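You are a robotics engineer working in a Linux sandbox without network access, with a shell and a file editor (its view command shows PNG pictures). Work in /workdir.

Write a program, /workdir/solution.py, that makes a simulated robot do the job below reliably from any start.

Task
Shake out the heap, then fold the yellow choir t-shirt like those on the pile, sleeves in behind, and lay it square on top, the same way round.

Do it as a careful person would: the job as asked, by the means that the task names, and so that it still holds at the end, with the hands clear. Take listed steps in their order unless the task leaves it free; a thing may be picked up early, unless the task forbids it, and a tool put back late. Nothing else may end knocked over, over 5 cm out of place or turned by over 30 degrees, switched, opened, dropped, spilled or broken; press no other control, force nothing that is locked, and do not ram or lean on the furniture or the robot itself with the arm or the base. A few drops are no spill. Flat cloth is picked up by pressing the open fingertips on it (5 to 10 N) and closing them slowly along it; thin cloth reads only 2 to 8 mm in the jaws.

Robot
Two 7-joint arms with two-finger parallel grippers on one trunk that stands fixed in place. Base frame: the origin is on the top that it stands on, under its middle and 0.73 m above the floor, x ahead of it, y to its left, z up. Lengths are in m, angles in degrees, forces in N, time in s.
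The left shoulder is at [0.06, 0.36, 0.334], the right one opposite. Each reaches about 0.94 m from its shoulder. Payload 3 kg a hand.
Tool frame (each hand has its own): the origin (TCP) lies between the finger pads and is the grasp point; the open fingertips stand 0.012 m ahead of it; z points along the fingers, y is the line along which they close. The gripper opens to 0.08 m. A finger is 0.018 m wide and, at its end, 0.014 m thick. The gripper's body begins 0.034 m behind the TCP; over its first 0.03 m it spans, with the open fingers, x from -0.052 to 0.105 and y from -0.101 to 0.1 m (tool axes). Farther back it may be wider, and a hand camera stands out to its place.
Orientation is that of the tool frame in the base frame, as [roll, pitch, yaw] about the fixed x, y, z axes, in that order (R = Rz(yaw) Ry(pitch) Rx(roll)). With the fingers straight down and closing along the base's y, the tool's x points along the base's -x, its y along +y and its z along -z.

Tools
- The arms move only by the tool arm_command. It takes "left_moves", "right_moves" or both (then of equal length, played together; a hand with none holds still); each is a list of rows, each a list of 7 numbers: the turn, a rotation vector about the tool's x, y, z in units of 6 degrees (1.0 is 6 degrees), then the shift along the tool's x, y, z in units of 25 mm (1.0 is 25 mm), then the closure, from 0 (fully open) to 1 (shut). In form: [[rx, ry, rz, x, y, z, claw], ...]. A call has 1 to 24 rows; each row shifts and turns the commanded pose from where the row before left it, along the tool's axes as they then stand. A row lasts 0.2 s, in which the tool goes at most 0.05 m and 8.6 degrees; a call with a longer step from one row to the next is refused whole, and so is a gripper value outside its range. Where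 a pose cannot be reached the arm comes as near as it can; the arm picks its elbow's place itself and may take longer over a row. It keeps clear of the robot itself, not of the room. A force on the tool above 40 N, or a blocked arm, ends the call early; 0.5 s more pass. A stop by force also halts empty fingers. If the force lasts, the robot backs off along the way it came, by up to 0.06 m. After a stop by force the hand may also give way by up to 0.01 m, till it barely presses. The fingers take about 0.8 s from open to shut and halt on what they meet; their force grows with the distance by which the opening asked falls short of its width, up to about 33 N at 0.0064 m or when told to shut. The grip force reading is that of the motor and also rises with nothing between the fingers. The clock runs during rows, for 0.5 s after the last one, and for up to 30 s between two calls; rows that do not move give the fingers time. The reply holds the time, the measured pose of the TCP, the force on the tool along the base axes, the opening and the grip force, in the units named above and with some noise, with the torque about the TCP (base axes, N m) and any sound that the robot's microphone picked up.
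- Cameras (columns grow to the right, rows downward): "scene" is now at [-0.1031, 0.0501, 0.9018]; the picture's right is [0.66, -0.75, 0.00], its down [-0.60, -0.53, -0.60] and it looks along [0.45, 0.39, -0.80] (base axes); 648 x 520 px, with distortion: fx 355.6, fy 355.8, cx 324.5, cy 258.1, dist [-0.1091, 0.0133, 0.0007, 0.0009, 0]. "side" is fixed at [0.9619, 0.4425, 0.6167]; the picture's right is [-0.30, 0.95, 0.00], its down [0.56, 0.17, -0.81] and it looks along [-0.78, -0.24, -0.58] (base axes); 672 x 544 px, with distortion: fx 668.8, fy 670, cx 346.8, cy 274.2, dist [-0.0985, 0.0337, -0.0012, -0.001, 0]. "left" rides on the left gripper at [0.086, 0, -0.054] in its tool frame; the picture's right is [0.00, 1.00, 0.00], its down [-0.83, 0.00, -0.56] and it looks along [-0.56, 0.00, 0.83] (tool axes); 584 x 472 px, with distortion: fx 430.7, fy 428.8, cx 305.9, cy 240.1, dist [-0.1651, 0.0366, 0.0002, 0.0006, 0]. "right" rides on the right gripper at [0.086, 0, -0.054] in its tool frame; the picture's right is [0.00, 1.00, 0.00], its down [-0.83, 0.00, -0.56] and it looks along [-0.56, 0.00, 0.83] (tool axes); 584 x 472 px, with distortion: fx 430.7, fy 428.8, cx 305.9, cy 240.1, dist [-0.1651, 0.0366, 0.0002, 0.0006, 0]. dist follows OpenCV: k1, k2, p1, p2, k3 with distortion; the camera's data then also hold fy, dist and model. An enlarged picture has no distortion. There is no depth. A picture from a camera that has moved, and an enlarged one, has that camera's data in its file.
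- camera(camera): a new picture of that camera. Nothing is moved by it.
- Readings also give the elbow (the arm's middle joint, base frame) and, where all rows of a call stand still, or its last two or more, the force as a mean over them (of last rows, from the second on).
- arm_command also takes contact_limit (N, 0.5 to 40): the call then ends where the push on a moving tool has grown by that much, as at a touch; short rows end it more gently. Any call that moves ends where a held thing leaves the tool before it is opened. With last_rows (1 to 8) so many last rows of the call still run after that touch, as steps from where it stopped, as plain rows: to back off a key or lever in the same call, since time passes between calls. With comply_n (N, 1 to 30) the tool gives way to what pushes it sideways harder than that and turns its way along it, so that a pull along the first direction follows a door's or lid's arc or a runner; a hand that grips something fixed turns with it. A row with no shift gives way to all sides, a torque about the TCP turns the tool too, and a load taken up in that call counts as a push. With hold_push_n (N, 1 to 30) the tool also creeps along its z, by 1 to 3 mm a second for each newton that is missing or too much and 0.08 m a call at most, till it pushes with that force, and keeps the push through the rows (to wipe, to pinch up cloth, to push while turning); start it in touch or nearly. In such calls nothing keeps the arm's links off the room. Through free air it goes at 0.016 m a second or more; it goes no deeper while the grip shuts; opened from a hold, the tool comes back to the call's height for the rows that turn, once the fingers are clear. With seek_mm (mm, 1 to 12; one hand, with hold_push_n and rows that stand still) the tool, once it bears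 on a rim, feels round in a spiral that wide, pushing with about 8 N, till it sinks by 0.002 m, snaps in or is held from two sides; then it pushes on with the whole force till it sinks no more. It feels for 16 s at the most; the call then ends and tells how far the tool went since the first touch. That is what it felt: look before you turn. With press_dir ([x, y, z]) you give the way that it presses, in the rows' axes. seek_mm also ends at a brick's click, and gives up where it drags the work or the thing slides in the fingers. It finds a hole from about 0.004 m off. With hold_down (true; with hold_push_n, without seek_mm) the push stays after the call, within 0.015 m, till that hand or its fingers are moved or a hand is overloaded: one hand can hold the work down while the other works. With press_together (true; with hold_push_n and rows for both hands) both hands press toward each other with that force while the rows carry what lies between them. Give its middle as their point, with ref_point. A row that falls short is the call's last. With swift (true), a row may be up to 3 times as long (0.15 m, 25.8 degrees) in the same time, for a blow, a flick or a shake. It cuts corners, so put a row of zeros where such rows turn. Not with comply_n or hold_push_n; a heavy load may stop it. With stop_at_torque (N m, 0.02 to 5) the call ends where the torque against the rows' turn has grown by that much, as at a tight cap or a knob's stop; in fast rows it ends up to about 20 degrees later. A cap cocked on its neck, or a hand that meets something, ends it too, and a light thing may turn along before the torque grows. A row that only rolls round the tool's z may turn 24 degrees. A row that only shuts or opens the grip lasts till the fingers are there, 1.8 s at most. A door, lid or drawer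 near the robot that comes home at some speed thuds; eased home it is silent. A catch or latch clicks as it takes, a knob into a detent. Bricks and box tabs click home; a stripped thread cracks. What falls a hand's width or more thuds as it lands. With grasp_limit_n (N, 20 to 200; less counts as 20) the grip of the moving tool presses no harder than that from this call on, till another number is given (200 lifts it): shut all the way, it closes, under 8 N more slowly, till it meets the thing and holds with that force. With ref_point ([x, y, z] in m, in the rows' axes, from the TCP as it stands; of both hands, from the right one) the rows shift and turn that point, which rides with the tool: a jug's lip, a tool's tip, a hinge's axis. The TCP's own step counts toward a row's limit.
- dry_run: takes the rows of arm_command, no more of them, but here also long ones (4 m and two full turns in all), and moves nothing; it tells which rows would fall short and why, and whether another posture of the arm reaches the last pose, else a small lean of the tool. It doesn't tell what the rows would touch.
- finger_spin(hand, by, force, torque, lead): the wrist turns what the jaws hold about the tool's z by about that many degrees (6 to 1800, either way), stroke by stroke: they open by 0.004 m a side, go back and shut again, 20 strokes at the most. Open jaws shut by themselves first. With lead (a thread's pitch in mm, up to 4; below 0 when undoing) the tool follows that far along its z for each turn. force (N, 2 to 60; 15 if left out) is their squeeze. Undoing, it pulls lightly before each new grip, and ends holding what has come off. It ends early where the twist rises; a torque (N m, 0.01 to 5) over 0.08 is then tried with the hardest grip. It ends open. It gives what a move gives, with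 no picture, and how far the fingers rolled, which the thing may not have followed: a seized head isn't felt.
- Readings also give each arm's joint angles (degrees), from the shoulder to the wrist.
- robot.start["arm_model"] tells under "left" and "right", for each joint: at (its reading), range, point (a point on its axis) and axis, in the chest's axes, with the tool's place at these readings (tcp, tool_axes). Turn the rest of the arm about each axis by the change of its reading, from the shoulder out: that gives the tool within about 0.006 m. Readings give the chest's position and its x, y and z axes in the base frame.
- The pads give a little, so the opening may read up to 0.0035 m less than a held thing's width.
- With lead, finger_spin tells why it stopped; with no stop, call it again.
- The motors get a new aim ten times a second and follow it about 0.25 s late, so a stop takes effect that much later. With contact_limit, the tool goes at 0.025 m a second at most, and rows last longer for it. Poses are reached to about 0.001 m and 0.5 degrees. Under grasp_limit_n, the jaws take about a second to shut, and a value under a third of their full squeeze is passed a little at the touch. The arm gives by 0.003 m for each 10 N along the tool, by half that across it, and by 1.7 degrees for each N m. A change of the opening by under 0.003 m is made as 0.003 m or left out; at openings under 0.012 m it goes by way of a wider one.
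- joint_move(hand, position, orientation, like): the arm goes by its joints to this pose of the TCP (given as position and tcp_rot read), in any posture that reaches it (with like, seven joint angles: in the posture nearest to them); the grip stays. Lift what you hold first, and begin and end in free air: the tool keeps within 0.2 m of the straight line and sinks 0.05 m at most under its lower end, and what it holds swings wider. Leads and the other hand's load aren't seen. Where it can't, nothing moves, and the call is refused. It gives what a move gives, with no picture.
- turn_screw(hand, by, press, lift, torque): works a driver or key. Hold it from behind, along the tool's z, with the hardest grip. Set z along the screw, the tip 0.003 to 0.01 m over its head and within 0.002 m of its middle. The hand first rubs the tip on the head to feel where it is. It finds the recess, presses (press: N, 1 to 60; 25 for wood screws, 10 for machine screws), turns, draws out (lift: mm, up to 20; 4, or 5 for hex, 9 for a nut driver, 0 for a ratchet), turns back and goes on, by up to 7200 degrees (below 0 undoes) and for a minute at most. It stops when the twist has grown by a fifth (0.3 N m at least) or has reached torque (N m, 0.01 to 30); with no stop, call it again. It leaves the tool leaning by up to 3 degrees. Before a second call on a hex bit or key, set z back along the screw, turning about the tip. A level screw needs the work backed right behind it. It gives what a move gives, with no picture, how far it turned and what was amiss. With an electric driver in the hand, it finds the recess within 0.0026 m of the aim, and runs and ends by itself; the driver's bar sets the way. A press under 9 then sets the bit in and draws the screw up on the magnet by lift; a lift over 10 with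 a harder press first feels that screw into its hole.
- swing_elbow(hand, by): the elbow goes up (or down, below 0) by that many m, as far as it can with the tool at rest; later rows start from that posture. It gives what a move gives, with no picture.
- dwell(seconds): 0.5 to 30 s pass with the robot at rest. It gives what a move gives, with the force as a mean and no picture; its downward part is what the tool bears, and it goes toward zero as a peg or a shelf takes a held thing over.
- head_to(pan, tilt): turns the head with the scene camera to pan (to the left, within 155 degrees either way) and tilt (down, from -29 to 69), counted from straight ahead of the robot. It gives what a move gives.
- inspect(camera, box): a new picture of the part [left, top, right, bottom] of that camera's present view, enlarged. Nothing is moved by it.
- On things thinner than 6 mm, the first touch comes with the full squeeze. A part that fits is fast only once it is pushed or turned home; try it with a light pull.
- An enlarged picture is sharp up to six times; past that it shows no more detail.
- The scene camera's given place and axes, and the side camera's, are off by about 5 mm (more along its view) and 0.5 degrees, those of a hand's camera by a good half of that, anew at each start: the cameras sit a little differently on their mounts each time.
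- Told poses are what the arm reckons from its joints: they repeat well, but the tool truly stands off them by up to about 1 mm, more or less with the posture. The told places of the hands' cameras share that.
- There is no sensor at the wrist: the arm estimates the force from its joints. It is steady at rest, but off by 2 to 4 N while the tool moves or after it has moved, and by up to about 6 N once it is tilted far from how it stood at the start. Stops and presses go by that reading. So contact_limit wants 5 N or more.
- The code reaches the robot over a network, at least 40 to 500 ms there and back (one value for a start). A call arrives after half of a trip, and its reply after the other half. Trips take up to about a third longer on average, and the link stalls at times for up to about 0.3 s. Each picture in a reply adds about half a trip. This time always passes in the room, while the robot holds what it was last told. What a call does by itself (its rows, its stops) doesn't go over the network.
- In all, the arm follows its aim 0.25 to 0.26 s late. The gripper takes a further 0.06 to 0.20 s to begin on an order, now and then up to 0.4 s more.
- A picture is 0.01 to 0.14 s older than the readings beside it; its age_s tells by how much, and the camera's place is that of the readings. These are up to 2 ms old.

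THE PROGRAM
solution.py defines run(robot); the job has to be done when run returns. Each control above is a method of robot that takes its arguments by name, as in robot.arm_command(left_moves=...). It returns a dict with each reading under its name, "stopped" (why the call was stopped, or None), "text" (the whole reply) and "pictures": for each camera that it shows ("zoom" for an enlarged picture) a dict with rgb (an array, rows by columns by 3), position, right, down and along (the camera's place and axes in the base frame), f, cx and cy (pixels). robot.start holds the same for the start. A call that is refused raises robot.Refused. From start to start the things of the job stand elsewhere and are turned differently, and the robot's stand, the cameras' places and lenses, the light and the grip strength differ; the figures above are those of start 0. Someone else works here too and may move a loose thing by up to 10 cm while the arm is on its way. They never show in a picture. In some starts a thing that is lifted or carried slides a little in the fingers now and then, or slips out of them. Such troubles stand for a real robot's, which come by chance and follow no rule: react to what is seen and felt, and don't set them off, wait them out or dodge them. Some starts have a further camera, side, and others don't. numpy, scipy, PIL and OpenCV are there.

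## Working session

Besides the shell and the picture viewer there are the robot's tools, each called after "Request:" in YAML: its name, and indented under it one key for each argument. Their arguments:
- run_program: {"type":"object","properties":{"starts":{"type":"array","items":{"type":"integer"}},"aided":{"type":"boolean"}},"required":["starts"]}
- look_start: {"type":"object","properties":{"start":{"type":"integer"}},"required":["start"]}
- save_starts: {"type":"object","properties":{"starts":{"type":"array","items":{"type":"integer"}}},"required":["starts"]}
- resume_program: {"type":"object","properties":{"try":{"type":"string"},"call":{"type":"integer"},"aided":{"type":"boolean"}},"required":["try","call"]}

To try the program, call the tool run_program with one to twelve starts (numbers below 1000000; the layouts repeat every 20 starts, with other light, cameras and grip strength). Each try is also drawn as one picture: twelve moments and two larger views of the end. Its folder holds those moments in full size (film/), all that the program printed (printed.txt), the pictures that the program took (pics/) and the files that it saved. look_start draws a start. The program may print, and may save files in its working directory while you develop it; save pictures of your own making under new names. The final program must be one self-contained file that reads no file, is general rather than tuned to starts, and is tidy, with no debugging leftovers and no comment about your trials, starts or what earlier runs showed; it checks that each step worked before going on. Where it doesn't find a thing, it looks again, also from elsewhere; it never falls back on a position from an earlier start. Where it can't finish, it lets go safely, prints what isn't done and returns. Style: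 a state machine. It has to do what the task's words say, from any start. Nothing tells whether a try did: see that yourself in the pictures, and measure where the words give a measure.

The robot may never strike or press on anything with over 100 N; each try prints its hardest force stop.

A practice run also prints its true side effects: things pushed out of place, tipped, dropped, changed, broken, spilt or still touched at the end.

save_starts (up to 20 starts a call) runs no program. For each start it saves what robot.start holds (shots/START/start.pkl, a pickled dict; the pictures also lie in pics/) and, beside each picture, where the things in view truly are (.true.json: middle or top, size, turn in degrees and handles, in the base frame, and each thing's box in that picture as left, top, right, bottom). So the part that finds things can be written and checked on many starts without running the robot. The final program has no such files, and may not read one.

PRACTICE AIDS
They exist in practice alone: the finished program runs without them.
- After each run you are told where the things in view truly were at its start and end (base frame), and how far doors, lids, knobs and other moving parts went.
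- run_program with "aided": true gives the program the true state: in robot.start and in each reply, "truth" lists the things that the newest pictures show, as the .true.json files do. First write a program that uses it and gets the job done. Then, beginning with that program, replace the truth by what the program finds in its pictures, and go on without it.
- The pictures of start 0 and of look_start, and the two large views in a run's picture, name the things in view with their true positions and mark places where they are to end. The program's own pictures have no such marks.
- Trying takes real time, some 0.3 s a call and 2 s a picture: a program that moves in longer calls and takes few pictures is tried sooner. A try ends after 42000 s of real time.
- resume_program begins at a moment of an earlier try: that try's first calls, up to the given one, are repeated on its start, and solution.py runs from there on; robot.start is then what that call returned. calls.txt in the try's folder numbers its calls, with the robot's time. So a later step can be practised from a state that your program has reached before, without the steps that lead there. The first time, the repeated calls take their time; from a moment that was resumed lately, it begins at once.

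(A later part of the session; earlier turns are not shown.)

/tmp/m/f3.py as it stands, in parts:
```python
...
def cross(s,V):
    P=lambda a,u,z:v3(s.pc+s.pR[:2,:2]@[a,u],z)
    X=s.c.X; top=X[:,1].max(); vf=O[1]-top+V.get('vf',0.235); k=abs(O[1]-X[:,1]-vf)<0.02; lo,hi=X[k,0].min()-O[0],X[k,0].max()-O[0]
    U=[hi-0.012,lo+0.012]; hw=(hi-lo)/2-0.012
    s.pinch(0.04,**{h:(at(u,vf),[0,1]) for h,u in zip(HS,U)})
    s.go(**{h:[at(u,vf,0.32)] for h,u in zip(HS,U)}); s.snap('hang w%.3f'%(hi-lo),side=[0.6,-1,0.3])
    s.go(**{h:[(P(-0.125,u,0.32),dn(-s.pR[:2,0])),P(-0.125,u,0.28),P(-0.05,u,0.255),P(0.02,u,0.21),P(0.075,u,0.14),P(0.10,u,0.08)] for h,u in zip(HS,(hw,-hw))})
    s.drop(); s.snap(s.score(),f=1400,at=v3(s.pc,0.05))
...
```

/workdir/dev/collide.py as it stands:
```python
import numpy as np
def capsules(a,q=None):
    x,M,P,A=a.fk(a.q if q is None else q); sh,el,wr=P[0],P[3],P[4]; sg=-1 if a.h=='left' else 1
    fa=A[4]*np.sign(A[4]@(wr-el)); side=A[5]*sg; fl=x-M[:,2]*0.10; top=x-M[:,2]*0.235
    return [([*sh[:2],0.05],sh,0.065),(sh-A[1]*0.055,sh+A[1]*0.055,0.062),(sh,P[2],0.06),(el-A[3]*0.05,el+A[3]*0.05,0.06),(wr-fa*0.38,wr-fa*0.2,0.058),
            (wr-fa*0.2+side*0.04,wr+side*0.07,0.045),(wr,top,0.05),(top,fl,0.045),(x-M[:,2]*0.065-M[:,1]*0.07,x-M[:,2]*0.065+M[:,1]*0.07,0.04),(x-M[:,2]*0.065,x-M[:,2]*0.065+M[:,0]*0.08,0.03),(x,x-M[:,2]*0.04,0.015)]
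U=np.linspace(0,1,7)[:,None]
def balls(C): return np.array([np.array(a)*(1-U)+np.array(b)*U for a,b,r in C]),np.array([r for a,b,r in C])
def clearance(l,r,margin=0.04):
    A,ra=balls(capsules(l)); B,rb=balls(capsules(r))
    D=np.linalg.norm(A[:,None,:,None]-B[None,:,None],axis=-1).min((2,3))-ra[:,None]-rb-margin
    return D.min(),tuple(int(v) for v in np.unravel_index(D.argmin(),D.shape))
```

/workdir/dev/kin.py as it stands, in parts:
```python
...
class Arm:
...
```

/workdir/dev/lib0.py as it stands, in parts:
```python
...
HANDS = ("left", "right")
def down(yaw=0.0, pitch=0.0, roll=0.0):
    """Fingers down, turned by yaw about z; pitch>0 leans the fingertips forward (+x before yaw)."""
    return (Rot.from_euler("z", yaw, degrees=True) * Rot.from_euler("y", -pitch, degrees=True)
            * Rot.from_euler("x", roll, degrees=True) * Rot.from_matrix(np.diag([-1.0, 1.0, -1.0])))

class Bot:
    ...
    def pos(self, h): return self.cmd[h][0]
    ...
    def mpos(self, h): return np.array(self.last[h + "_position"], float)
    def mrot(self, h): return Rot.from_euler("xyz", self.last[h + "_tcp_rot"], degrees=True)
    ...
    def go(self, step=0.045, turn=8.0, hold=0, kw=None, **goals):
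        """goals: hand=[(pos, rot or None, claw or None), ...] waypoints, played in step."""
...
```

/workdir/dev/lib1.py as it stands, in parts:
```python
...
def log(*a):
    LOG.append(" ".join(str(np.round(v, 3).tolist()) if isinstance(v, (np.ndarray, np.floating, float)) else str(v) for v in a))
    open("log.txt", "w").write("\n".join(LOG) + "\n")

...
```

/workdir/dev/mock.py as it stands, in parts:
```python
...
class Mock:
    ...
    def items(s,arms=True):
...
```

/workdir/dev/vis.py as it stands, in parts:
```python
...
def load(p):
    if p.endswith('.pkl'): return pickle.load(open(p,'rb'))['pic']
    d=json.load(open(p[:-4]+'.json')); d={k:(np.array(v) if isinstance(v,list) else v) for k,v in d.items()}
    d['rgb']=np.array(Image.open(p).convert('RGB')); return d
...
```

```bash
cd /workdir/dev; cat > e6.py <<'EOF'

Z = np.array([0, 0, 1.0])
def v3(p, z): return np.array([p[0], p[1], z], float)
def unit(v): return np.asarray(v, float) / np.linalg.norm(v)
def lean(d, ang): return Rot.from_rotvec(np.cross(Z, unit(v3(d, 0))) * np.radians(ang))
def run(robot):
    b = Bot(robot); rng = np.random.default_rng(int(robot.start["left_position"][0] * 1e4))
    def sync(): b.cmd = {h: (b.mpos(h), b.mrot(h)) for h in HANDS}
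    b.go(left=([0.40, 0.2, 0.35], down(-90), 1.0), right=([0.40, -0.25, 0.35], down(90), 1.0))
    out = []; t0 = time.time()
    for k in range(30):
        if time.time() - t0 > 480: break
        if k < 18:
            c = np.array([rng.uniform(0.3, 0.42), rng.uniform(-0.22, -0.05), rng.uniform(0.06, 0.12)]); phi = rng.uniform(15, 130)
            tl, tr = rng.choice([0, 10, 20, 20], 2); il = 0
        else:
            c = np.array([rng.uniform(0.2, 0.48), rng.uniform(0.16, 0.24), 0]); c[2] = np.interp(c[0], [0.2, 0.48], [0.3, 0.11]); phi = rng.uniform(70, 108)
            tl, tr = rng.choice([0, 10, 20]), rng.choice([10, 20, 30]); il = np.interp(c[0], [0.2, 0.36], [42, 0])
        e = np.array([np.cos(np.radians(phi)), np.sin(np.radians(phi)), 0])
        RL = lean([1, 0], il) * lean(e, tl) * down(phi - 180); RR = lean(e, -tr) * down(phi)
        near = np.linalg.norm((c - e * 0.1)[:2] - [0.06, -0.36])
        if near < 0.27: continue
        a = 0.1 if k >= 18 else 0.13
        b.go(step=0.12, turn=22, kw=dict(swift=True), left=(c + e * a, RL), right=(c - e * (0.3 - a), RR)); sync()
        rep = b.go(step=0.02, left=(c + e * 0.04, RL), right=(c - e * 0.04, RR), hold=1); sync()
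        d = float(np.linalg.norm(b.mpos("left") - b.mpos("right")))
        txt = [l for l in rep["text"].split("\n") if "reach" in l or "short" in l]
        log("PROBE", k, c, round(phi), tl, tr, round(il), "d=%.3f" % d, rep["stopped"], txt, rep["time_s"])
        out.append(dict(k=k, c=c, phi=phi, tl=tl, tr=tr, il=il, d=d, txt=txt, read={k: v for k, v in rep.items() if k not in ("pictures", "truth")}))
        pickle.dump(out, open("probes.pkl", "wb"))
        b.go(step=0.12, turn=22, kw=dict(swift=True), left=(b.pos("left") + e * 0.05 + Z * 0.03 + Z * 0.1 * (k == 17), None), right=(b.pos("right") - e * 0.08 + Z * 0.03 + Z * 0.1 * (k == 17), None)); sync()
EOF
cat lib0.py lib1.py e6.py > ../solution.py
```

```text
(no output)
```

Request:
run_program:
  starts: [0,1,2,3,6,8]
  aided: true

```text
start 0: the program ran to its end; ended at 134 s after 70 calls; force stops 0; side effects: pressed on live hygrometer with the arm or base; picture: runs/008_start0/film.png
truly, at the start (base frame, m): yellow choir t-shirt middle [0.422, 0.481, 0.03], its own corners (two of the hem, then the upper outer ends) [[0.432, 0.512, 0.002], [0.444, 0.454, 0.002], [0.433, 0.37, 0.001], [0.373, 0.517, 0.001]], the middle of its top edge [0.415, 0.463, 0.052], 20% lying open; folded choir t-shirt middle [0.306, 0.203, 0.037], turned 95.0 degrees; folded choir t-shirt middle [0.303, 0.199, 0.016], turned 93.0 degrees; shirt board middle [0.307, 0.202, 0.003], turned 94.0 degrees
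truly, at the end (base frame, m): yellow choir t-shirt middle [0.422, 0.481, 0.03], its own corners (two of the hem, then the upper outer ends) [[0.432, 0.512, 0.002], [0.444, 0.454, 0.002], [0.433, 0.37, 0.001], [0.373, 0.517, 0.001]], the middle of its top edge [0.415, 0.463, 0.052], 20% lying open; folded choir t-shirt middle [0.306, 0.203, 0.037], turned 95.0 degrees; folded choir t-shirt middle [0.303, 0.199, 0.016], turned 93.0 degrees; shirt board middle [0.307, 0.202, 0.003], turned 94.0 degrees

start 1: the program ran to its end; ended at 141 s after 70 calls; force stops 0; side effects: none; picture: runs/008_start1/film.png
truly, at the start (base frame, m): yellow choir t-shirt middle [0.422, 0.481, 0.03], its own corners (two of the hem, then the upper outer ends) [[0.432, 0.512, 0.002], [0.444, 0.454, 0.002], [0.433, 0.37, 0.001], [0.373, 0.517, 0.001]], the middle of its top edge [0.415, 0.463, 0.052], 20% lying open; folded choir t-shirt middle [0.349, 0.22, 0.037], turned 98.0 degrees; folded choir t-shirt middle [0.346, 0.213, 0.016], turned 96.0 degrees; shirt board middle [0.349, 0.218, 0.003], turned 97.0 degrees
truly, at the end (base frame, m): yellow choir t-shirt middle [0.422, 0.481, 0.03], its own corners (two of the hem, then the upper outer ends) [[0.432, 0.512, 0.002], [0.444, 0.454, 0.002], [0.433, 0.37, 0.001], [0.373, 0.517, 0.001]], the middle of its top edge [0.415, 0.463, 0.052], 20% lying open; folded choir t-shirt middle [0.349, 0.22, 0.037], turned 98.0 degrees; folded choir t-shirt middle [0.346, 0.213, 0.016], turned 96.0 degrees; shirt board middle [0.349, 0.218, 0.003], turned 97.0 degrees

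start 2: the program ran to its end; ended at 140 s after 70 calls; force stops 3, the hardest at 70 N; side effects: pressed on live hygrometer with the arm or base; picture: runs/008_start2/film.png
truly, at the start (base frame, m): yellow choir t-shirt middle [0.428, 0.459, 0.03], its own corners (two of the hem, then the upper outer ends) [[0.418, 0.428, 0.002], [0.406, 0.486, 0.002], [0.417, 0.57, 0.001], [0.477, 0.423, 0.001]], the middle of its top edge [0.435, 0.477, 0.052], 19% lying open; folded choir t-shirt middle [0.319, 0.236, 0.037], turned 85.0 degrees; folded choir t-shirt middle [0.318, 0.239, 0.016], turned 84.0 degrees; shirt board middle [0.32, 0.235, 0.003], turned 84.0 degrees
truly, at the end (base frame, m): yellow choir t-shirt middle [0.428, 0.459, 0.03], its own corners (two of the hem, then the upper outer ends) [[0.418, 0.428, 0.002], [0.406, 0.486, 0.002], [0.417, 0.57, 0.001], [0.477, 0.423, 0.001]], the middle of its top edge [0.435, 0.477, 0.052], 19% lying open; folded choir t-shirt middle [0.319, 0.236, 0.037], turned 85.0 degrees; folded choir t-shirt middle [0.318, 0.239, 0.016], turned 84.0 degrees; shirt board middle [0.32, 0.235, 0.003], turned 84.0 degrees

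start 3: the program ran to its end; ended at 124 s after 79 calls; force stops 0; side effects: none; picture: runs/008_start3/film.png
truly, at the start (base frame, m): yellow choir t-shirt middle [0.42, 0.464, 0.033], its own corners (two of the hem, then the upper outer ends) [[0.485, 0.467, 0.002], [0.429, 0.469, 0.001], [0.392, 0.562, 0.001], [0.477, 0.387, 0.006]], the middle of its top edge [0.338, 0.47, 0.002], 20% lying open; folded choir t-shirt middle [0.376, 0.177, 0.037], turned 94.0 degrees; folded choir t-shirt middle [0.372, 0.174, 0.016], turned 92.0 degrees; shirt board middle [0.376, 0.176, 0.003], turned 93.0 degrees
truly, at the end (base frame, m): yellow choir t-shirt middle [0.42, 0.464, 0.033], its own corners (two of the hem, then the upper outer ends) [[0.485, 0.467, 0.002], [0.429, 0.469, 0.001], [0.392, 0.562, 0.001], [0.477, 0.387, 0.006]], the middle of its top edge [0.338, 0.47, 0.002], 20% lying open; folded choir t-shirt middle [0.376, 0.177, 0.037], turned 94.0 degrees; folded choir t-shirt middle [0.372, 0.174, 0.016], turned 92.0 degrees; shirt board middle [0.376, 0.176, 0.003], turned 93.0 degrees

start 6: the program ran to its end; ended at 114 s after 70 calls; force stops 1, the hardest at 58 N; side effects: none; picture: runs/008_start6/film.png
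truly, at the start (base frame, m): yellow choir t-shirt middle [0.43, 0.476, 0.033], its own corners (two of the hem, then the upper outer ends) [[0.365, 0.473, 0.002], [0.42, 0.471, 0.001], [0.458, 0.378, 0.001], [0.373, 0.554, 0.006]], the middle of its top edge [0.512, 0.47, 0.002], 20% lying open; folded choir t-shirt middle [0.359, 0.227, 0.037], turned 100.0 degrees; folded choir t-shirt middle [0.356, 0.22, 0.016], turned 98.0 degrees; shirt board middle [0.359, 0.226, 0.003], turned 99.0 degrees
truly, at the end (base frame, m): yellow choir t-shirt middle [0.43, 0.476, 0.033], its own corners (two of the hem, then the upper outer ends) [[0.365, 0.473, 0.002], [0.42, 0.471, 0.001], [0.458, 0.378, 0.001], [0.373, 0.554, 0.006]], the middle of its top edge [0.512, 0.47, 0.002], 20% lying open; folded choir t-shirt middle [0.359, 0.227, 0.037], turned 100.0 degrees; folded choir t-shirt middle [0.356, 0.22, 0.016], turned 98.0 degrees; shirt board middle [0.359, 0.226, 0.003], turned 99.0 degrees

start 8: the program ran to its end; ended at 127 s after 73 calls; force stops 0; side effects: none; picture: runs/008_start8/film.png
truly, at the start (base frame, m): yellow choir t-shirt middle [0.42, 0.464, 0.033], its own corners (two of the hem, then the upper outer ends) [[0.485, 0.467, 0.002], [0.429, 0.469, 0.001], [0.392, 0.562, 0.001], [0.477, 0.387, 0.006]], the middle of its top edge [0.338, 0.47, 0.002], 20% lying open; folded choir t-shirt middle [0.335, 0.221, 0.037], turned 98.0 degrees; folded choir t-shirt middle [0.332, 0.214, 0.016], turned 97.0 degrees; shirt board middle [0.336, 0.22, 0.003], turned 98.0 degrees
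truly, at the end (base frame, m): yellow choir t-shirt middle [0.42, 0.464, 0.033], its own corners (two of the hem, then the upper outer ends) [[0.485, 0.467, 0.002], [0.429, 0.469, 0.001], [0.392, 0.562, 0.001], [0.477, 0.387, 0.006]], the middle of its top edge [0.338, 0.47, 0.002], 20% lying open; folded choir t-shirt middle [0.335, 0.221, 0.037], turned 98.0 degrees; folded choir t-shirt middle [0.332, 0.214, 0.016], turned 97.0 degrees; shirt board middle [0.336, 0.22, 0.003], turned 98.0 degrees
```

```bash
cd /workdir; cat runs/008_start{0,2}/log.txt | grep -v "^   short" | cut -c1-260; grep -h -B1 -A1 STOP runs/008_start6/log.txt | cut -c1-300
```

```text
PROBE 3 [0.336, -0.158, 0.081] 111 20 20 0 d=0.078 None [] 7.6
PROBE 5 [0.357, -0.174, 0.089] 108 0 10 0 d=0.169 None ['left hand out of reach, approached as far as the arm can: row 5 (row 5: the arm would meet the other arm; short by 0.006 m and 0.0 degrees)', 'right hand out of reach, approached as far as the arm can: r
PROBE 6 [0.362, -0.079, 0.086] 74 20 0 0 d=0.084 None [] 21.1
PROBE 7 [0.348, -0.079, 0.098] 98 20 20 0 d=0.080 None [] 27.1
STOPPED stopped in row 8 (left hand): the arm was blocked (arm near the other arm); the commanded pose is now the measured one
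PROBE 8 [0.345, -0.117, 0.066] 109 0 0 0 d=0.118 stopped in row 8 (left hand): the arm was blocked (arm near the other arm); the commanded pose is now the measured one [] 32.1
PROBE 9 [0.406, -0.066, 0.067] 111 0 20 0 d=0.118 None ['left hand out of reach, approached as far as the arm can: row 6 (row 6: the arm would meet the other arm; short by 0.007 m and 0.0 degrees)'] 36.9
PROBE 10 [0.346, -0.097, 0.077] 36 10 10 0 d=0.084 None [] 42.9
STOPPED stopped in row 8 (left hand): the arm was blocked (arm near the other arm); the commanded pose is now the measured one
PROBE 11 [0.415, -0.1, 0.082] 64 0 0 0 d=0.108 stopped in row 8 (left hand): the arm was blocked (arm near the other arm); the commanded pose is now the measured one [] 50.9
STOPPED stopped in row 8 (left hand): the arm was blocked (arm near the other arm); the commanded pose is now the measured one
PROBE 12 [0.415, -0.162, 0.094] 56 10 0 0 d=0.120 stopped in row 8 (left hand): the arm was blocked (arm near the other arm); the commanded pose is now the measured one [] 56.4
PROBE 15 [0.398, -0.173, 0.063] 107 20 20 0 d=0.079 None [] 61.6
PROBE 16 [0.327, -0.082, 0.098] 95 20 20 0 d=0.080 None [] 66.6
PROBE 17 [0.323, -0.079, 0.103] 80 0 0 0 d=0.129 None ['left hand out of reach, approached as far as the arm can: row 6 (row 6: the arm would meet the other arm; short by 0.008 m and 0.0 degrees)', 'right hand out of reach, approached as far as the arm can: ro
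STOPPED stopped in row 2 (right hand): the arm was blocked (forearm on something outside); the commanded pose is now the measured one
PROBE 18 [0.333, 0.223, 0.21] 104 0 30 7 d=0.081 None [] 77.0
PROBE 19 [0.383, 0.179, 0.176] 80 20 20 0 d=0.079 None [] 82.0
STOPPED stopped in row 2 (right hand): the arm was blocked (upper arm on something outside); the commanded pose is now the measured one
PROBE 20 [0.283, 0.178, 0.244] 85 0 30 20 d=0.081 None [] 88.0
STOPPED stopped in row 1 (right hand): the arm was blocked (upper arm on something outside); the commanded pose is now the measured one
PROBE 21 [0.273, 0.183, 0.25] 87 20 10 23 d=0.080 None [] 92.7
STOPPED stopped in row 2 (right hand): the arm was blocked (upper arm on something outside); the commanded pose is now the measured one
PROBE 22 [0.201, 0.168, 0.299] 87 0 20 42 d=0.080 None [] 98.0
STOPPED stopped in row 1 (right hand): the arm was blocked (upper arm on something outside); the commanded pose is now the measured one
PROBE 23 [0.259, 0.185, 0.26] 86 0 10 26 d=0.090 None [] 104.3
PROBE 24 [0.303, 0.208, 0.23] 93 0 10 15 d=0.092 None [] 108.9
PROBE 25 [0.377, 0.221, 0.18] 82 0 20 0 d=0.083 None [] 114.2
PROBE 26 [0.458, 0.166, 0.125] 105 10 20 0 d=0.081 None [] 120.6
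PROBE 27 [0.458, 0.231, 0.125] 99 20 10 0 d=0.078 None [] 126.8
PROBE 28 [0.477, 0.192, 0.112] 80 0 30 0 d=0.081 None [] 133.2
STOPPED stopped in row 8 (left hand): the arm was blocked (arm near the other arm); the commanded pose is now the measured one
PROBE 0 [0.418, -0.169, 0.084] 48 20 0 0 d=0.111 stopped in row 8 (left hand): the arm was blocked (arm near the other arm); the commanded pose is now the measured one [] 11.0
STOPPED stopped in row 6 (left hand): the arm was blocked (arm near the other arm); the commanded pose is now the measured one
PROBE 2 [0.398, -0.05, 0.072] 92 0 20 0 d=0.163 stopped in row 6 (left hand): the arm was blocked (arm near the other arm); the commanded pose is now the measured one ['left hand out of reach, approached as far as the arm can: row 6 (row 6: the arm would meet 
PROBE 3 [0.39, -0.1, 0.086] 123 20 0 0 d=0.085 None [] 22.2
STOPPED stopped in row 8 (left hand): the arm was blocked (arm near the other arm); the commanded pose is now the measured one
PROBE 4 [0.34, -0.061, 0.11] 111 10 20 0 d=0.110 stopped in row 8 (left hand): the arm was blocked (arm near the other arm); the commanded pose is now the measured one [] 26.5
PROBE 5 [0.386, -0.081, 0.068] 94 20 10 0 d=0.081 None [] 32.3
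STOPPED stopped in row 4 (right hand): the arm was blocked (upper arm on something outside); the commanded pose is now the measured one
STOPPED stopped in row 6 (left hand): the arm was blocked (arm near the other arm); the commanded pose is now the measured one
PROBE 6 [0.326, -0.077, 0.104] 22 0 0 0 d=0.111 stopped in row 6 (left hand): the arm was blocked (arm near the other arm); the commanded pose is now the measured one [] 38.0
STOPPED stopped in row 1 (right hand): the force on the tool passed its limit at 51 N (the readings are from after the stop); the commanded pose is now the measured one
PROBE 7 [0.357, -0.17, 0.078] 90 20 0 0 d=0.118 None ['left hand out of reach, approached as far as the arm can: row 6 (row 6: the arm would meet the other arm; short by 0.007 m and 0.0 degrees)'] 43.7
PROBE 8 [0.367, -0.209, 0.089] 107 0 20 0 d=0.120 None ['left hand out of reach, approached as far as the arm can: row 6 (row 6: the arm would meet the other arm; short by 0.007 m and 0.0 degrees)'] 49.9
PROBE 9 [0.404, -0.078, 0.091] 90 20 20 0 d=0.081 None [] 54.5
PROBE 10 [0.343, -0.098, 0.102] 91 20 20 0 d=0.079 None [] 61.4
PROBE 11 [0.419, -0.132, 0.11] 83 20 0 0 d=0.085 None [] 67.5
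STOPPED stopped in row 8 (left hand): the arm was blocked (arm near the other arm); the commanded pose is now the measured one
PROBE 12 [0.3, -0.084, 0.118] 118 0 0 0 d=0.117 stopped in row 8 (left hand): the arm was blocked (arm near the other arm); the commanded pose is now the measured one [] 73.2
PROBE 13 [0.329, -0.148, 0.073] 93 10 10 0 d=0.128 None ['left hand out of reach, approached as far as the arm can: row 6 (row 6: the arm would meet the other arm; short by 0.008 m and 0.0 degrees)', 'right hand out of reach, approached as far as the arm can: 
PROBE 14 [0.337, -0.103, 0.115] 124 20 10 0 d=0.080 None [] 85.4
PROBE 15 [0.363, -0.069, 0.115] 114 20 10 0 d=0.080 None [] 90.5
PROBE 16 [0.404, -0.157, 0.089] 73 10 20 0 d=0.081 None [] 96.9
PROBE 17 [0.387, -0.198, 0.083] 43 20 0 0 d=0.084 None [] 102.0
PROBE 18 [0.296, 0.187, 0.235] 93 10 10 17 d=0.086 None [] 111.3
PROBE 19 [0.313, 0.187, 0.223] 100 20 30 12 d=0.080 None [] 117.6
PROBE 20 [0.389, 0.183, 0.172] 100 0 30 0 d=0.080 None [] 122.2
STOPPED stopped in row 3 (right hand): the force on the tool passed its limit at 70 N (the readings are from after the stop); the commanded pose is now the measured one
STOPPED stopped in row 5 (right hand): the arm was blocked (upper arm on something outside); the commanded pose is now the measured one
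PROBE 21 [0.211, 0.179, 0.292] 72 20 10 39 d=0.193 stopped in row 5 (right hand): the arm was blocked (upper arm on something outside); the commanded pose is now the measured one [] 128.5
STOPPED stopped in row 1 (right hand): the force on the tool passed its limit at 40 N (the readings are from after the stop); the commanded pose is now the measured one
PROBE 22 [0.428, 0.225, 0.145] 96 20 10 0 d=0.080 None [] 134.0
PROBE 23 [0.349, 0.197, 0.199] 85 10 30 3 d=0.080 None [] 138.8
   short right [0.157, -0.131, 0.078] [0.29, -0.191, 0.127] 28.7 ['right hand out of reach, approached as far as the arm can: row 1 (row 1: joint 4 at its end (1 is at the shoulder); short by 0.061 m and 12.0 degrees)', 'the right upper arm leant on something, up to 12 N', 'stopped in row 2 (right h
STOPPED stopped in row 2 (right hand): the arm was blocked (upper arm on something outside); the commanded pose is now the measured one
PROBE 2 [0.316, -0.071, 0.078] 21 20 0 0 d=0.084 None [] 15.2
--
   short right [0.202, -0.115, 0.107] [0.24, -0.103, 0.097] 1.133 ['the right upper arm leant on something, up to 135 N', 'stopped in row 1 (right hand): the force on the tool passed its limit at 58 N (the readings are from after the stop); the commanded pose is now the measured one']
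STOPPED stopped in row 1 (right hand): the force on the tool passed its limit at 58 N (the readings are from after the stop); the commanded pose is now the measured one
PROBE 4 [0.407, -0.129, 0.062] 48 10 20 0 d=0.080 None [] 21.1
--
   short right [0.337, -0.106, 0.069] [0.314, -0.123, 0.067] 0.68 ['left hand out of reach, approached as far as the arm can: row 7 (row 7: the arm would meet the other arm; short by 0.007 m and 0.0 degrees)', 'right hand out of reach, approached as far as the arm can: row 7 (row 7: the arm would me
STOPPED stopped in row 7 (left hand): the arm was blocked (arm near the other arm); the commanded pose is now the measured one
PROBE 6 [0.367, -0.08, 0.069] 40 0 0 0 d=0.128 stopped in row 7 (left hand): the arm was blocked (arm near the other arm); the commanded pose is now the measured one ['left hand out of reach, approached as far as the arm can: row 7 (row 7: the arm would meet the other arm; short by 0.007 m and 0.0 d
--
   short right [0.407, -0.222, 0.077] [0.411, -0.238, 0.078] 0.379 ['stopped in row 8 (left hand): the arm was blocked (arm near the other arm); the commanded pose is now the measured one']
STOPPED stopped in row 8 (left hand): the arm was blocked (arm near the other arm); the commanded pose is now the measured one
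PROBE 8 [0.397, -0.183, 0.077] 104 10 0 0 d=0.110 stopped in row 8 (left hand): the arm was blocked (arm near the other arm); the commanded pose is now the measured one [] 37.3
--
   short right [0.375, -0.186, 0.106] [0.335, -0.225, 0.105] 0.325 ['stopped in row 6 (left hand): the arm was blocked (arm near the other arm); the commanded pose is now the measured one']
STOPPED stopped in row 6 (left hand): the arm was blocked (arm near the other arm); the commanded pose is now the measured one
PROBE 12 [0.403, -0.158, 0.106] 45 10 0 0 d=0.175 stopped in row 6 (left hand): the arm was blocked (arm near the other arm); the commanded pose is now the measured one [] 48.4
```

View /workdir/runs/008_start2/film.png

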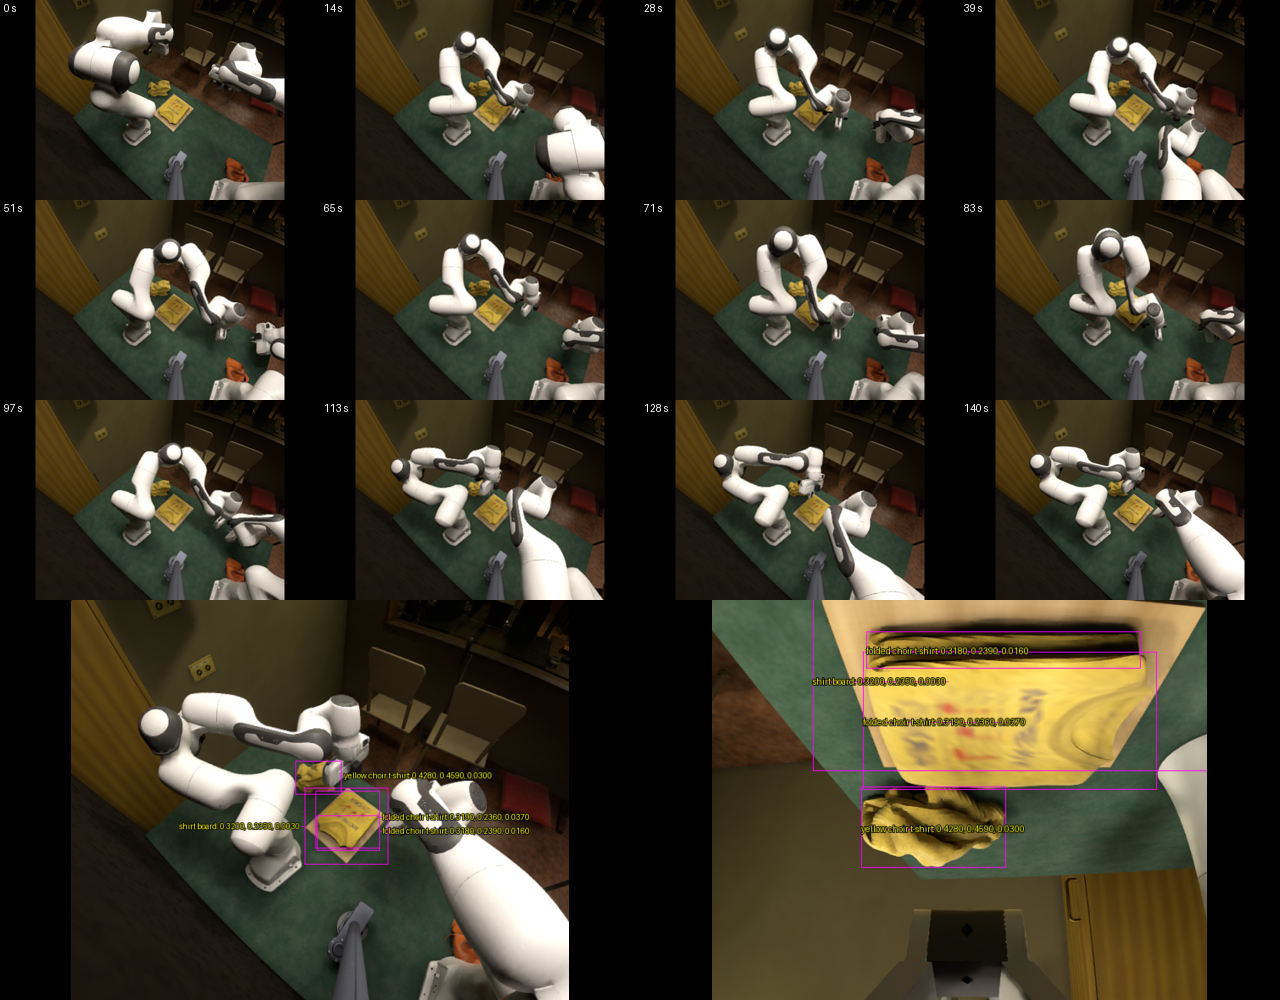

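```bash
cd /workdir/dev; cat > /tmp/m/k2.py <<'EOF'
import sys; sys.path.insert(0,'/workdir/dev')
from kin import *
import collide, glob
rows=[]
for f in sorted(glob.glob('/workdir/runs/008_*/probes.pkl')):
    for p in pickle.load(open(f,'rb')):
        r=p['read']; l,rr=Arm('left'),Arm('right'); l.q=np.radians(r['left_joint angles']); rr.q=np.radians(r['right_joint angles'])
        kind='meet' if any('other arm' in t for t in p['txt']) else 'block' if r['stopped'] and 'other arm' in r['stopped'] else 'x' if r['stopped'] else 'free'
        rows.append((p['k']>=18,p['tl']+p['tr'],kind,round(p['d'],3),round(p['phi']),p['tl'],p['tr'],p['c'].round(2).tolist(),round(collide.clearance(l,rr)[0],3),collide.clearance(l,rr)[1],r['left_joint angles'],r['right_joint angles']))
for r in sorted(rows):
    if r[2] in('meet','block') and r[3]>0.118: print(*r)
print([ (r[8]) for r in rows if r[2]=='free'])
EOF
python3 /tmp/m/k2.py
```

```text
False 0 meet 0.128 40 0 0 [0.37, -0.08, 0.07] -0.015 (6, 6) [-17.0, 54.8, 64.8, 124.1, -69.4, 52.3, -47.8] [-45.4, -40.7, 105.9, 157.0, 77.6, 40.3, -49.5]
False 0 meet 0.129 80 0 0 [0.32, -0.08, 0.1] -0.026 (6, 5) [-29.0, 63.7, 79.7, 137.0, -78.3, 64.4, 2.7] [-33.2, -54.8, 92.7, 161.5, 80.1, 56.0, -91.0]
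False 0 meet 0.212 125 0 0 [0.42, -0.17, 0.09] -0.014 (6, 5) [-16.5, 69.0, 76.7, 122.9, -78.2, 67.8, 46.6] [-146.8, -9.9, 161.5, 150.3, 8.6, 20.2, -118.0]
False 10 block 0.12 56 10 0 [0.42, -0.16, 0.09] 0.007 (7, 7) [-16.5, 76.6, 76.0, 109.5, -75.3, 64.3, -36.4] [-60.5, -26.5, 98.8, 159.6, 60.1, 30.2, -73.1]
False 10 block 0.175 45 10 0 [0.4, -0.16, 0.11] -0.017 (7, 5) [-7.4, 51.2, 58.7, 111.1, -45.5, 47.7, -61.6] [-15.4, 18.5, 49.8, 143.2, 149.2, -28.2, -164.3]
False 10 block 0.188 117 10 0 [0.39, -0.16, 0.06] -0.003 (7, 5) [12.6, 33.6, 37.0, 131.0, -56.1, 19.5, 33.2] [-135.0, -13.7, 156.0, 155.1, 24.2, 13.7, -119.0]
False 10 meet 0.169 108 0 10 [0.36, -0.17, 0.09] -0.027 (6, 5) [81.0, 24.0, -20.3, 128.8, 17.0, 29.6, -24.5] [54.0, 0.5, -35.8, 164.4, 35.5, 18.3, -124.1]
False 10 meet 0.182 111 0 10 [0.3, -0.09, 0.08] -0.014 (6, 5) [47.1, 12.2, 11.9, 150.6, -8.0, 17.7, -3.3] [-106.0, -2.6, 144.8, 165.7, 50.4, 14.1, -121.0]
False 20 meet 0.12 107 0 20 [0.37, -0.21, 0.09] 0.021 (8, 8) [2.7, 53.0, 61.5, 114.3, -60.9, 53.6, 24.5] [-89.1, 46.4, 75.8, 160.5, -59.8, 32.7, -63.3]
False 20 meet 0.128 93 10 10 [0.33, -0.15, 0.07] -0.023 (6, 5) [-10.8, 50.2, 62.2, 131.4, -74.4, 36.7, 18.4] [-105.7, -2.6, 143.0, 167.6, 63.4, 10.6, -117.9]
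False 20 meet 0.135 88 20 0 [0.33, -0.17, 0.08] -0.019 (7, 5) [29.0, 26.2, 28.6, 138.5, 6.5, 2.5, -45.6] [-46.7, -49.4, 96.2, 167.0, 85.2, 49.3, -117.0]
False 20 meet 0.163 92 0 20 [0.4, -0.05, 0.07] -0.004 (6, 5) [-31.4, 55.7, 70.9, 135.1, -75.2, 53.8, 5.2] [-70.5, -38.9, 107.7, 150.0, 92.7, 51.2, -131.2]
[np.float64(-0.012), np.float64(-0.013), np.float64(0.004), np.float64(-0.011), np.float64(-0.01), np.float64(-0.001), np.float64(-0.009), np.float64(0.004), np.float64(-0.005), np.float64(-0.005), np.float64(-0.019), np.float64(-0.013), np.float64(-0.014), np.float64(-0.013), np.float64(-0.005), np.float64(-0.008), np.float64(-0.006), np.float64(-0.016), np.float64(0.005), np.float64(-0.006), np.float64(0.003), np.float64(-0.012), np.float64(-0.014), np.float64(-0.015), np.float64(-0.016), np.float64(-0.004), np.float64(0.008), np.float64(-0.007), np.float64(-0.015), np.float64(-0.01), np.float64(0.003), np.float64(0.009), np.float64(-0.014), np.float64(-0.02), np.float64(-0.02), np.float64(0.005), np.float64(0.003), np.float64(-0.013), np.float64(-0.018), np.float64(-0.007), np.float64(-0.007), np.float64(-0.013), np.float64(-0.011), np.float64(0.009), np.float64(-0.01), np.float64(-0.007), np.float64(0.004), np.float64(-0.02), np.float64(0.055), np.float64(0.085), np.float64(0.004), np.float64(-0.009), np.float64(-0.007), np.float64(-0.012), np.float64(0.032), np.float64(0.004), np.float64(-0.006), np.float64(0.004), np.float64(0.137), np.float64(0.106), np.float64(0.129), np.float64(0.199), np.float64(0.186), np.float64(0.198), np.float64(0.243), np.float64(0.258), np.float64(-0.007), np.float64(0.081), np.float64(0.138), np.float64(0.132), np.float64(-0.008), np.float64(-0.012), np.float64(-0.007), np.float64(-0.019), np.float64(-0.006), np.float64(0.105), np.float64(0.114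), np.float64(-0.018), np.float64(-0.018), np.float64(0.077), np.float64(0.116), np.float64(-0.011), np.float64(0.094), np.float64(0.187), np.float64(0.072), np.float64(0.136), np.float64(0.171), np.float64(-0.016), np.float64(-0.02), np.float64(0.166), np.float64(0.004), np.float64(-0.011), np.float64(-0.018), np.float64(-0.011), np.float64(-0.015), np.float64(-0.012), np.float64(-0.005), np.float64(-0.006), np.float64(0.0), np.float64(-0.025), np.float64(-0.005), np.float64(0.004), np.float64(-0.012), np.float64(0.011), np.float64(0.009), np.float64(-0.008), np.float64(-0.011), np.float64(-0.012), np.float64(-0.007), np.float64(-0.01), np.float64(-0.012)]
```

```bash
cd /workdir/dev; python3 -c "
import pickle,glob,numpy as np
for s in (0,3):
  for p in pickle.load(open(f'/workdir/runs/008_start{s}/probes.pkl','rb')):
    r=p['read']; print(s,p['k'],p['c'].round(2),round(p['phi']),'L',np.round(r['left_elbow'],2),np.round(r['left_joint angles']).astype(int),'R',np.round(r['right_elbow'],2),np.round(r['right_joint angles']).astype(int))
for t in 'h0 l0 d0 d1 ah f1 bh f2 f3 f4 f5 f6'.split():
    r=pickle.load(open(f'/workdir/runs/005_start0/{t}.pkl','rb'))['read']; print(t,'L',np.round(r['left_position'],2),np.round(r['left_elbow'],2),np.round(r['left_joint angles']).astype(int),'R',np.round(r['right_position'],2),np.round(r['right_elbow'],2),np.round(r['right_joint angles']).astype(int))
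"
```

```text
0 3 [ 0.34 -0.16  0.08] 111 L [0.14 0.17 0.59] [ 68  24   0 136  43   0 -44] R [ 0.14 -0.3   0.65] [  63    3  -33  162   62   24 -140]
0 5 [ 0.36 -0.17  0.09] 108 L [0.12 0.17 0.59] [ 81  24 -20 129  17  30 -24] R [ 0.14 -0.33  0.65] [  54    0  -36  164   36   18 -124]
0 6 [ 0.36 -0.08  0.09] 74 L [0.27 0.31 0.58] [ -4  29  47 142 -13  10 -56] R [ 0.1  -0.24  0.63] [-72 -12 120 158  36  19 -60]
0 7 [ 0.35 -0.08  0.1 ] 98 L [0.21 0.27 0.61] [ 15  19  37 149   5  -2 -38] R [ 0.14 -0.31  0.64] [  -4    4   46  159   63   15 -117]
0 8 [ 0.35 -0.12  0.07] 109 L [0.19 0.21 0.6 ] [ 43  22  13 136 -14  23  -4] R [ 0.17 -0.32  0.64] [  9   8  19 163 -14  11 -68]
0 9 [ 0.41 -0.07  0.07] 111 L [0.2  0.24 0.6 ] [ 35  21  12 138 -12  22 -12] R [ 0.24 -0.36  0.6 ] [ -20   22   47  149   14   14 -101]
0 10 [ 0.35 -0.1   0.08] 36 L [0.33 0.34 0.52] [-11  48  59 126 -49  40 -63] R [ 0.01 -0.19  0.61] [-49 -25 113 160  90  18 -56]
0 11 [ 0.42 -0.1   0.08] 64 L [0.37 0.4  0.42] [-21  70  74 118 -78  68 -24] R [ 0.19 -0.34  0.63] [-20  12  46 156 -29  18 -11]
0 12 [ 0.42 -0.16  0.09] 56 L [0.38 0.37 0.39] [-16  77  76 110 -75  64 -36] R [ 0.06 -0.19  0.61] [-60 -26  99 160  60  30 -73]
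0 15 [ 0.4  -0.17  0.06] 107 L [0.38 0.38 0.38] [ -17   78   71  121 -100   50   34] R [ 0.15 -0.21  0.61] [ -98  -22  122  152   75   39 -148]
0 16 [ 0.33 -0.08  0.1 ] 95 L [0.36 0.47 0.42] [-35  72  76 142 -98  48  24] R [ 0.06 -0.24  0.64] [ -49  -14   96  160   84   29 -125]
0 17 [ 0.32 -0.08  0.1 ] 80 L [0.35 0.43 0.46] [-29  64  80 137 -78  64   3] R [-0.11 -0.15  0.51] [-33 -55  93 162  80  56 -91]
0 18 [0.33 0.22 0.21] 104 L [0.09 0.66 0.46] [-100   72  112  164  -58   81  -12] R [-0.02 -0.13  0.55] [-52 -42 105 122  86  57 -99]
0 19 [0.38 0.18 0.18] 80 L [0.13 0.68 0.39] [-93  80  93 159 -72  65 -38] R [-0.04 -0.11  0.52] [-51 -50 104 124  82  52 -75]
0 20 [0.28 0.18 0.24] 85 L [0.14 0.65 0.47] [-89  70 115 159 -41  87 -27] R [-0.09 -0.2   0.58] [-24 -40  88 137  86  45 -78]
0 21 [0.27 0.18 0.25] 87 L [0.07 0.68 0.4 ] [-102   82  110  165  -39   80  -28] R [-0.09 -0.18  0.56] [-29 -44  89 128  59  59 -59]
0 22 [0.2  0.17 0.3 ] 87 L [0.14 0.64 0.49] [-89  69 120 158 -15  95 -22] R [-0.13 -0.27  0.58] [ -4 -43  72 139  64  53 -57]
0 23 [0.26 0.18 0.26] 86 L [0.12 0.65 0.47] [-93  72 117 159 -33  90 -27] R [-0.06 -0.22  0.6 ] [-23 -33  87 131  51  50 -53]
0 24 [0.3  0.21 0.23] 93 L [0.09 0.66 0.46] [-98  72 115 162 -47  85 -24] R [-0.01 -0.18  0.6 ] [-44 -30 105 124  50  47 -62]
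0 25 [0.38 0.22 0.18] 82 L [0.12 0.66 0.45] [-94  72 102 160 -72  76 -32] R [ 0.03 -0.14  0.57] [-64 -35 122 119  66  37 -68]
0 26 [0.46 0.17 0.12] 105 L [0.2  0.64 0.42] [-78  74  85 149 -85  64  -5] R [ 0.11 -0.11  0.54] [ -88  -41  131  111   69   50 -103]
0 27 [0.46 0.23 0.12] 99 L [0.12 0.68 0.37] [-94  81  82 152 -83  60 -28] R [ 0.1  -0.08  0.49] [-84 -51 128  98  59  54 -80]
0 28 [0.48 0.19 0.11] 80 L [0.23 0.62 0.42] [-72  72  84 141 -83  73 -32] R [ 0.1  -0.1   0.53] [-86 -43 134 112  90  37 -94]
3 0 [ 0.33 -0.17  0.08] 88 L [0.22 0.23 0.59] [ 29  26  29 138   6   2 -46] R [-0.05 -0.12  0.53] [ -47  -49   96  167   85   49 -117]
3 1 [ 0.3  -0.09  0.08] 111 L [0.15 0.24 0.63] [ 47  12  12 151  -8  18  -3] R [ 0.13 -0.29  0.65] [-106   -3  145  166   50   14 -121]
3 2 [ 0.3  -0.08  0.09] 84 L [0.16 0.24 0.62] [ 43  14  14 145  -9  22 -30] R [ 0.12 -0.31  0.65] [-113    1  155  168    1   12  -45]
3 3 [ 0.41 -0.07  0.1 ] 20 L [0.34 0.36 0.5 ] [-14  50  59 114 -31  51 -98] R [ 0.11 -0.24  0.63] [-83 -12 129 152  26  22   2]
3 4 [ 0.35 -0.08  0.07] 42 L [0.32 0.36 0.53] [-15  44  57 127 -30  35 -80] R [ 0.13 -0.28  0.64] [-89  -8 117 163 -91 -10  86]
3 5 [ 0.4  -0.08  0.1 ] 125 L [0.21 0.29 0.62] [  7  18  39 143 -22  24   0] R [ 0.28 -0.36  0.57] [  -8   29   22  123 -164  -33   72]
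3 7 [ 0.39 -0.14  0.07] 51 L [0.33 0.31 0.51] [ -2  48  50 118 -29  31 -66] R [ 0.24 -0.44  0.6 ] [ -44   26   53  153 -121    6   72]
3 8 [ 0.39 -0.1   0.09] 60 L [0.31 0.33 0.54] [ -9  40  52 129 -26  24 -61] R [ 0.19 -0.19  0.58] [  66   28  -40  129 -145  -33  120]
3 9 [ 0.4  -0.15  0.06] 67 L [0.3  0.26 0.53] [ 11  40  39 119 -33  28 -42] R [ 0.24 -0.33  0.61] [ 11  19  -5 158 -72 -20  12]
3 12 [ 0.33 -0.21  0.07] 117 L [0.18 0.16 0.57] [ 59  30   2 130 -29   0  26] R [ 0.21 -0.26  0.6 ] [  47   21  -34  143 -148  -23   48]
3 13 [ 0.33 -0.06  0.12] 56 L [0.2  0.3  0.62] [  2  15  44 142 -22  29 -60] R [ 0.09 -0.19  0.61] [ 107   24  -74  149 -134  -33  118]
3 14 [ 0.34 -0.22  0.1 ] 111 L [0.19 0.18 0.57] [ 52  28  10 128 -17   5   8] R [ 0.25 -0.4   0.6 ] [ 156  -23 -153  138 -162  -29   54]
3 15 [ 0.37 -0.09  0.11] 58 L [0.25 0.3  0.59] [ -1  27  48 134 -21  27 -60] R [ 0.21 -0.42  0.62] [ 128  -20 -110  158  -98    6   54]
3 17 [ 0.35 -0.2   0.12] 83 L [0.24 0.24 0.57] [ 21  30  36 126 -14  14 -32] R [ 0.2  -0.41  0.62] [ 137  -15 -135  147 -155  -21   74]
3 18 [0.32 0.16 0.22] 96 L [-0.08  0.28  0.62] [-11 -40  39 166  31  61 -84] R [ 0.22 -0.33  0.62] [ 165  -20 -123  124 -162  -29  107]
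3 19 [0.22 0.17 0.28] 107 L [-0.13  0.28  0.58] [-10 -52  30 164  31  95 -76] R [ 0.19 -0.32  0.63] [ 162  -16 -108  123 -164  -33  116]
3 20 [0.37 0.21 0.18] 81 L [-0.09  0.22  0.59] [ -28  -48   39  165   36   75 -106] R [ 0.19 -0.32  0.63] [ 164  -14 -114  125 -164  -31  118]
3 21 [0.47 0.24 0.11] 89 L [-0.    0.24  0.63] [ -37  -32   43  161   31   57 -110] R [ 0.2  -0.33  0.63] [ 164  -16 -122  126 -163  -31  111]
3 22 [0.43 0.18 0.15] 108 L [0.01 0.24 0.63] [-38 -30  51 163  36  46 -98] R [ 0.21 -0.34  0.62] [ 163  -17 -125  124 -165  -33  106]
3 23 [0.46 0.16 0.12] 90 L [0.07 0.28 0.65] [ -40  -18   52  160   35   37 -104] R [ 0.22 -0.34  0.62] [ 163  -18 -127  124 -164  -32  104]
3 24 [0.39 0.23 0.17] 94 L [0.03 0.26 0.64] [ -37  -26   44  163   40   42 -112] R [ 0.22 -0.34  0.62] [ 163  -18 -129  124 -165  -32  104]
3 25 [0.35 0.16 0.2 ] 84 L [-0.02  0.25  0.63] [ -32  -33   38  165   44   55 -119] R [ 0.2  -0.33  0.63] [ 162  -13 -128  127 -165  -33  108]
3 26 [0.31 0.19 0.22] 74 L [-0.05  0.31  0.64] [  -5  -34   31  162   24   63 -101] R [ 0.09 -0.17  0.6 ] [ 101   25  -52  115 -119  -33  114]
3 27 [0.36 0.17 0.19] 81 L [-0.01  0.32  0.65] [  -5  -25   28  166   35   40 -105] R [ 0.16 -0.22  0.61] [  62   19  -18  116 -148  -33  119]
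3 28 [0.39 0.23 0.17] 105 L [-0.01  0.29  0.64] [-17 -29  33 171  26  36 -83] R [ 0.26 -0.27  0.58] [  12   29   32  108 -165  -33  110]
3 29 [0.21 0.2  0.29] 85 L [-0.09  0.32  0.62] [ -5 -42  17 160  14 101 -93] R [ 0.14 -0.29  0.64] [  16    4   33  128 -156  -32  120]
h0 L [ 0.4  -0.2   0.66] [0.13 0.26 0.64] [ 38   8  23  70  -4  75 -30] R [ 0.47 -0.42  0.25] [ 0.05 -0.39  0.66] [ 12 -17 -20 150  -8  47 -48]
l0 L [0.4  0.07 0.21] [0.09 0.32 0.66] [ 26  -7  14 146   3  41 -52] R [ 0.47 -0.42  0.25] [ 0.05 -0.39  0.66] [ 12 -17 -20 150  -8  47 -48]
d0 L [0.6  0.05 0.42] [0.17 0.3  0.64] [ 20   8  10  97  -1  71 -60] R [ 0.6  -0.39  0.42] [ 0.12 -0.37  0.66] [ 16  -4 -19 110  -1  74 -92]
d1 L [0.3  0.12 0.2 ] [0.02 0.39 0.66] [ 41 -24   4 166   3  38 -48] R [ 0.36 -0.43  0.07] [ 0.15 -0.38  0.65] [  11    1  -23  171    3    8 -105]
ah L [ 0.57 -0.04  0.48] [0.16 0.28 0.64] [ 36   8   2  90   0  70 -37] R [ 0.65 -0.3   0.4 ] [ 0.17 -0.34  0.64] [  19    5  -14  102    1   73 -100]
f1 L [0.4  0.22 0.25] [0.03 0.43 0.65] [ 42 -27 -21 158 -12  48 -44] R [ 0.42 -0.58  0.2 ] [ 0.01 -0.5   0.63] [  39  -27  -73  149  -37   46 -110]
bh L [ 0.57 -0.04  0.48] [0.16 0.27 0.63] [ 54   9 -17  90   3  70 -39] R [ 0.65 -0.3   0.4 ] [ 0.17 -0.28  0.63] [  73   16  -75  102   16   75 -110]
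f2 L [ 0.16 -0.14  0.08] [0.08 0.17 0.6 ] [ 89  22  -9 134   9  24  -3] R [ 0.3  -0.4   0.04] [ 0.17 -0.28  0.63] [  66   13  -61  171   44   22 -143]
f3 L [ 0.37 -0.09  0.02] [0.17 0.14 0.55] [ 68  33 -10 126  16  22 -32] R [ 0.37 -0.38  0.02] [ 0.21 -0.26  0.6 ] [  48   21  -33  160   79   12 -167]
f4 L [0.4  0.22 0.25] [0.04 0.45 0.65] [ 51 -28 -30 157 -17  49 -40] R [ 0.42 -0.58  0.2 ] [ 0.13 -0.32  0.65] [  93   16 -123  150   20   41 -152]
f5 L [ 0.44 -0.1   0.11] [0.17 0.17 0.57] [ 68  28 -18 117  15  37 -35] R [ 0.54 -0.32  0.01] [ 0.26 -0.23  0.55] [  44   35  -32  134   50   24 -136]
f6 L [0.5  0.27 0.33] [0.06 0.43 0.65] [ 51 -21 -37 136 -14  62 -52] R [ 0.41 -0.59  0.19] [ 0.03 -0.47  0.64] [  33  -21  -70  151  -31   41 -116]
```

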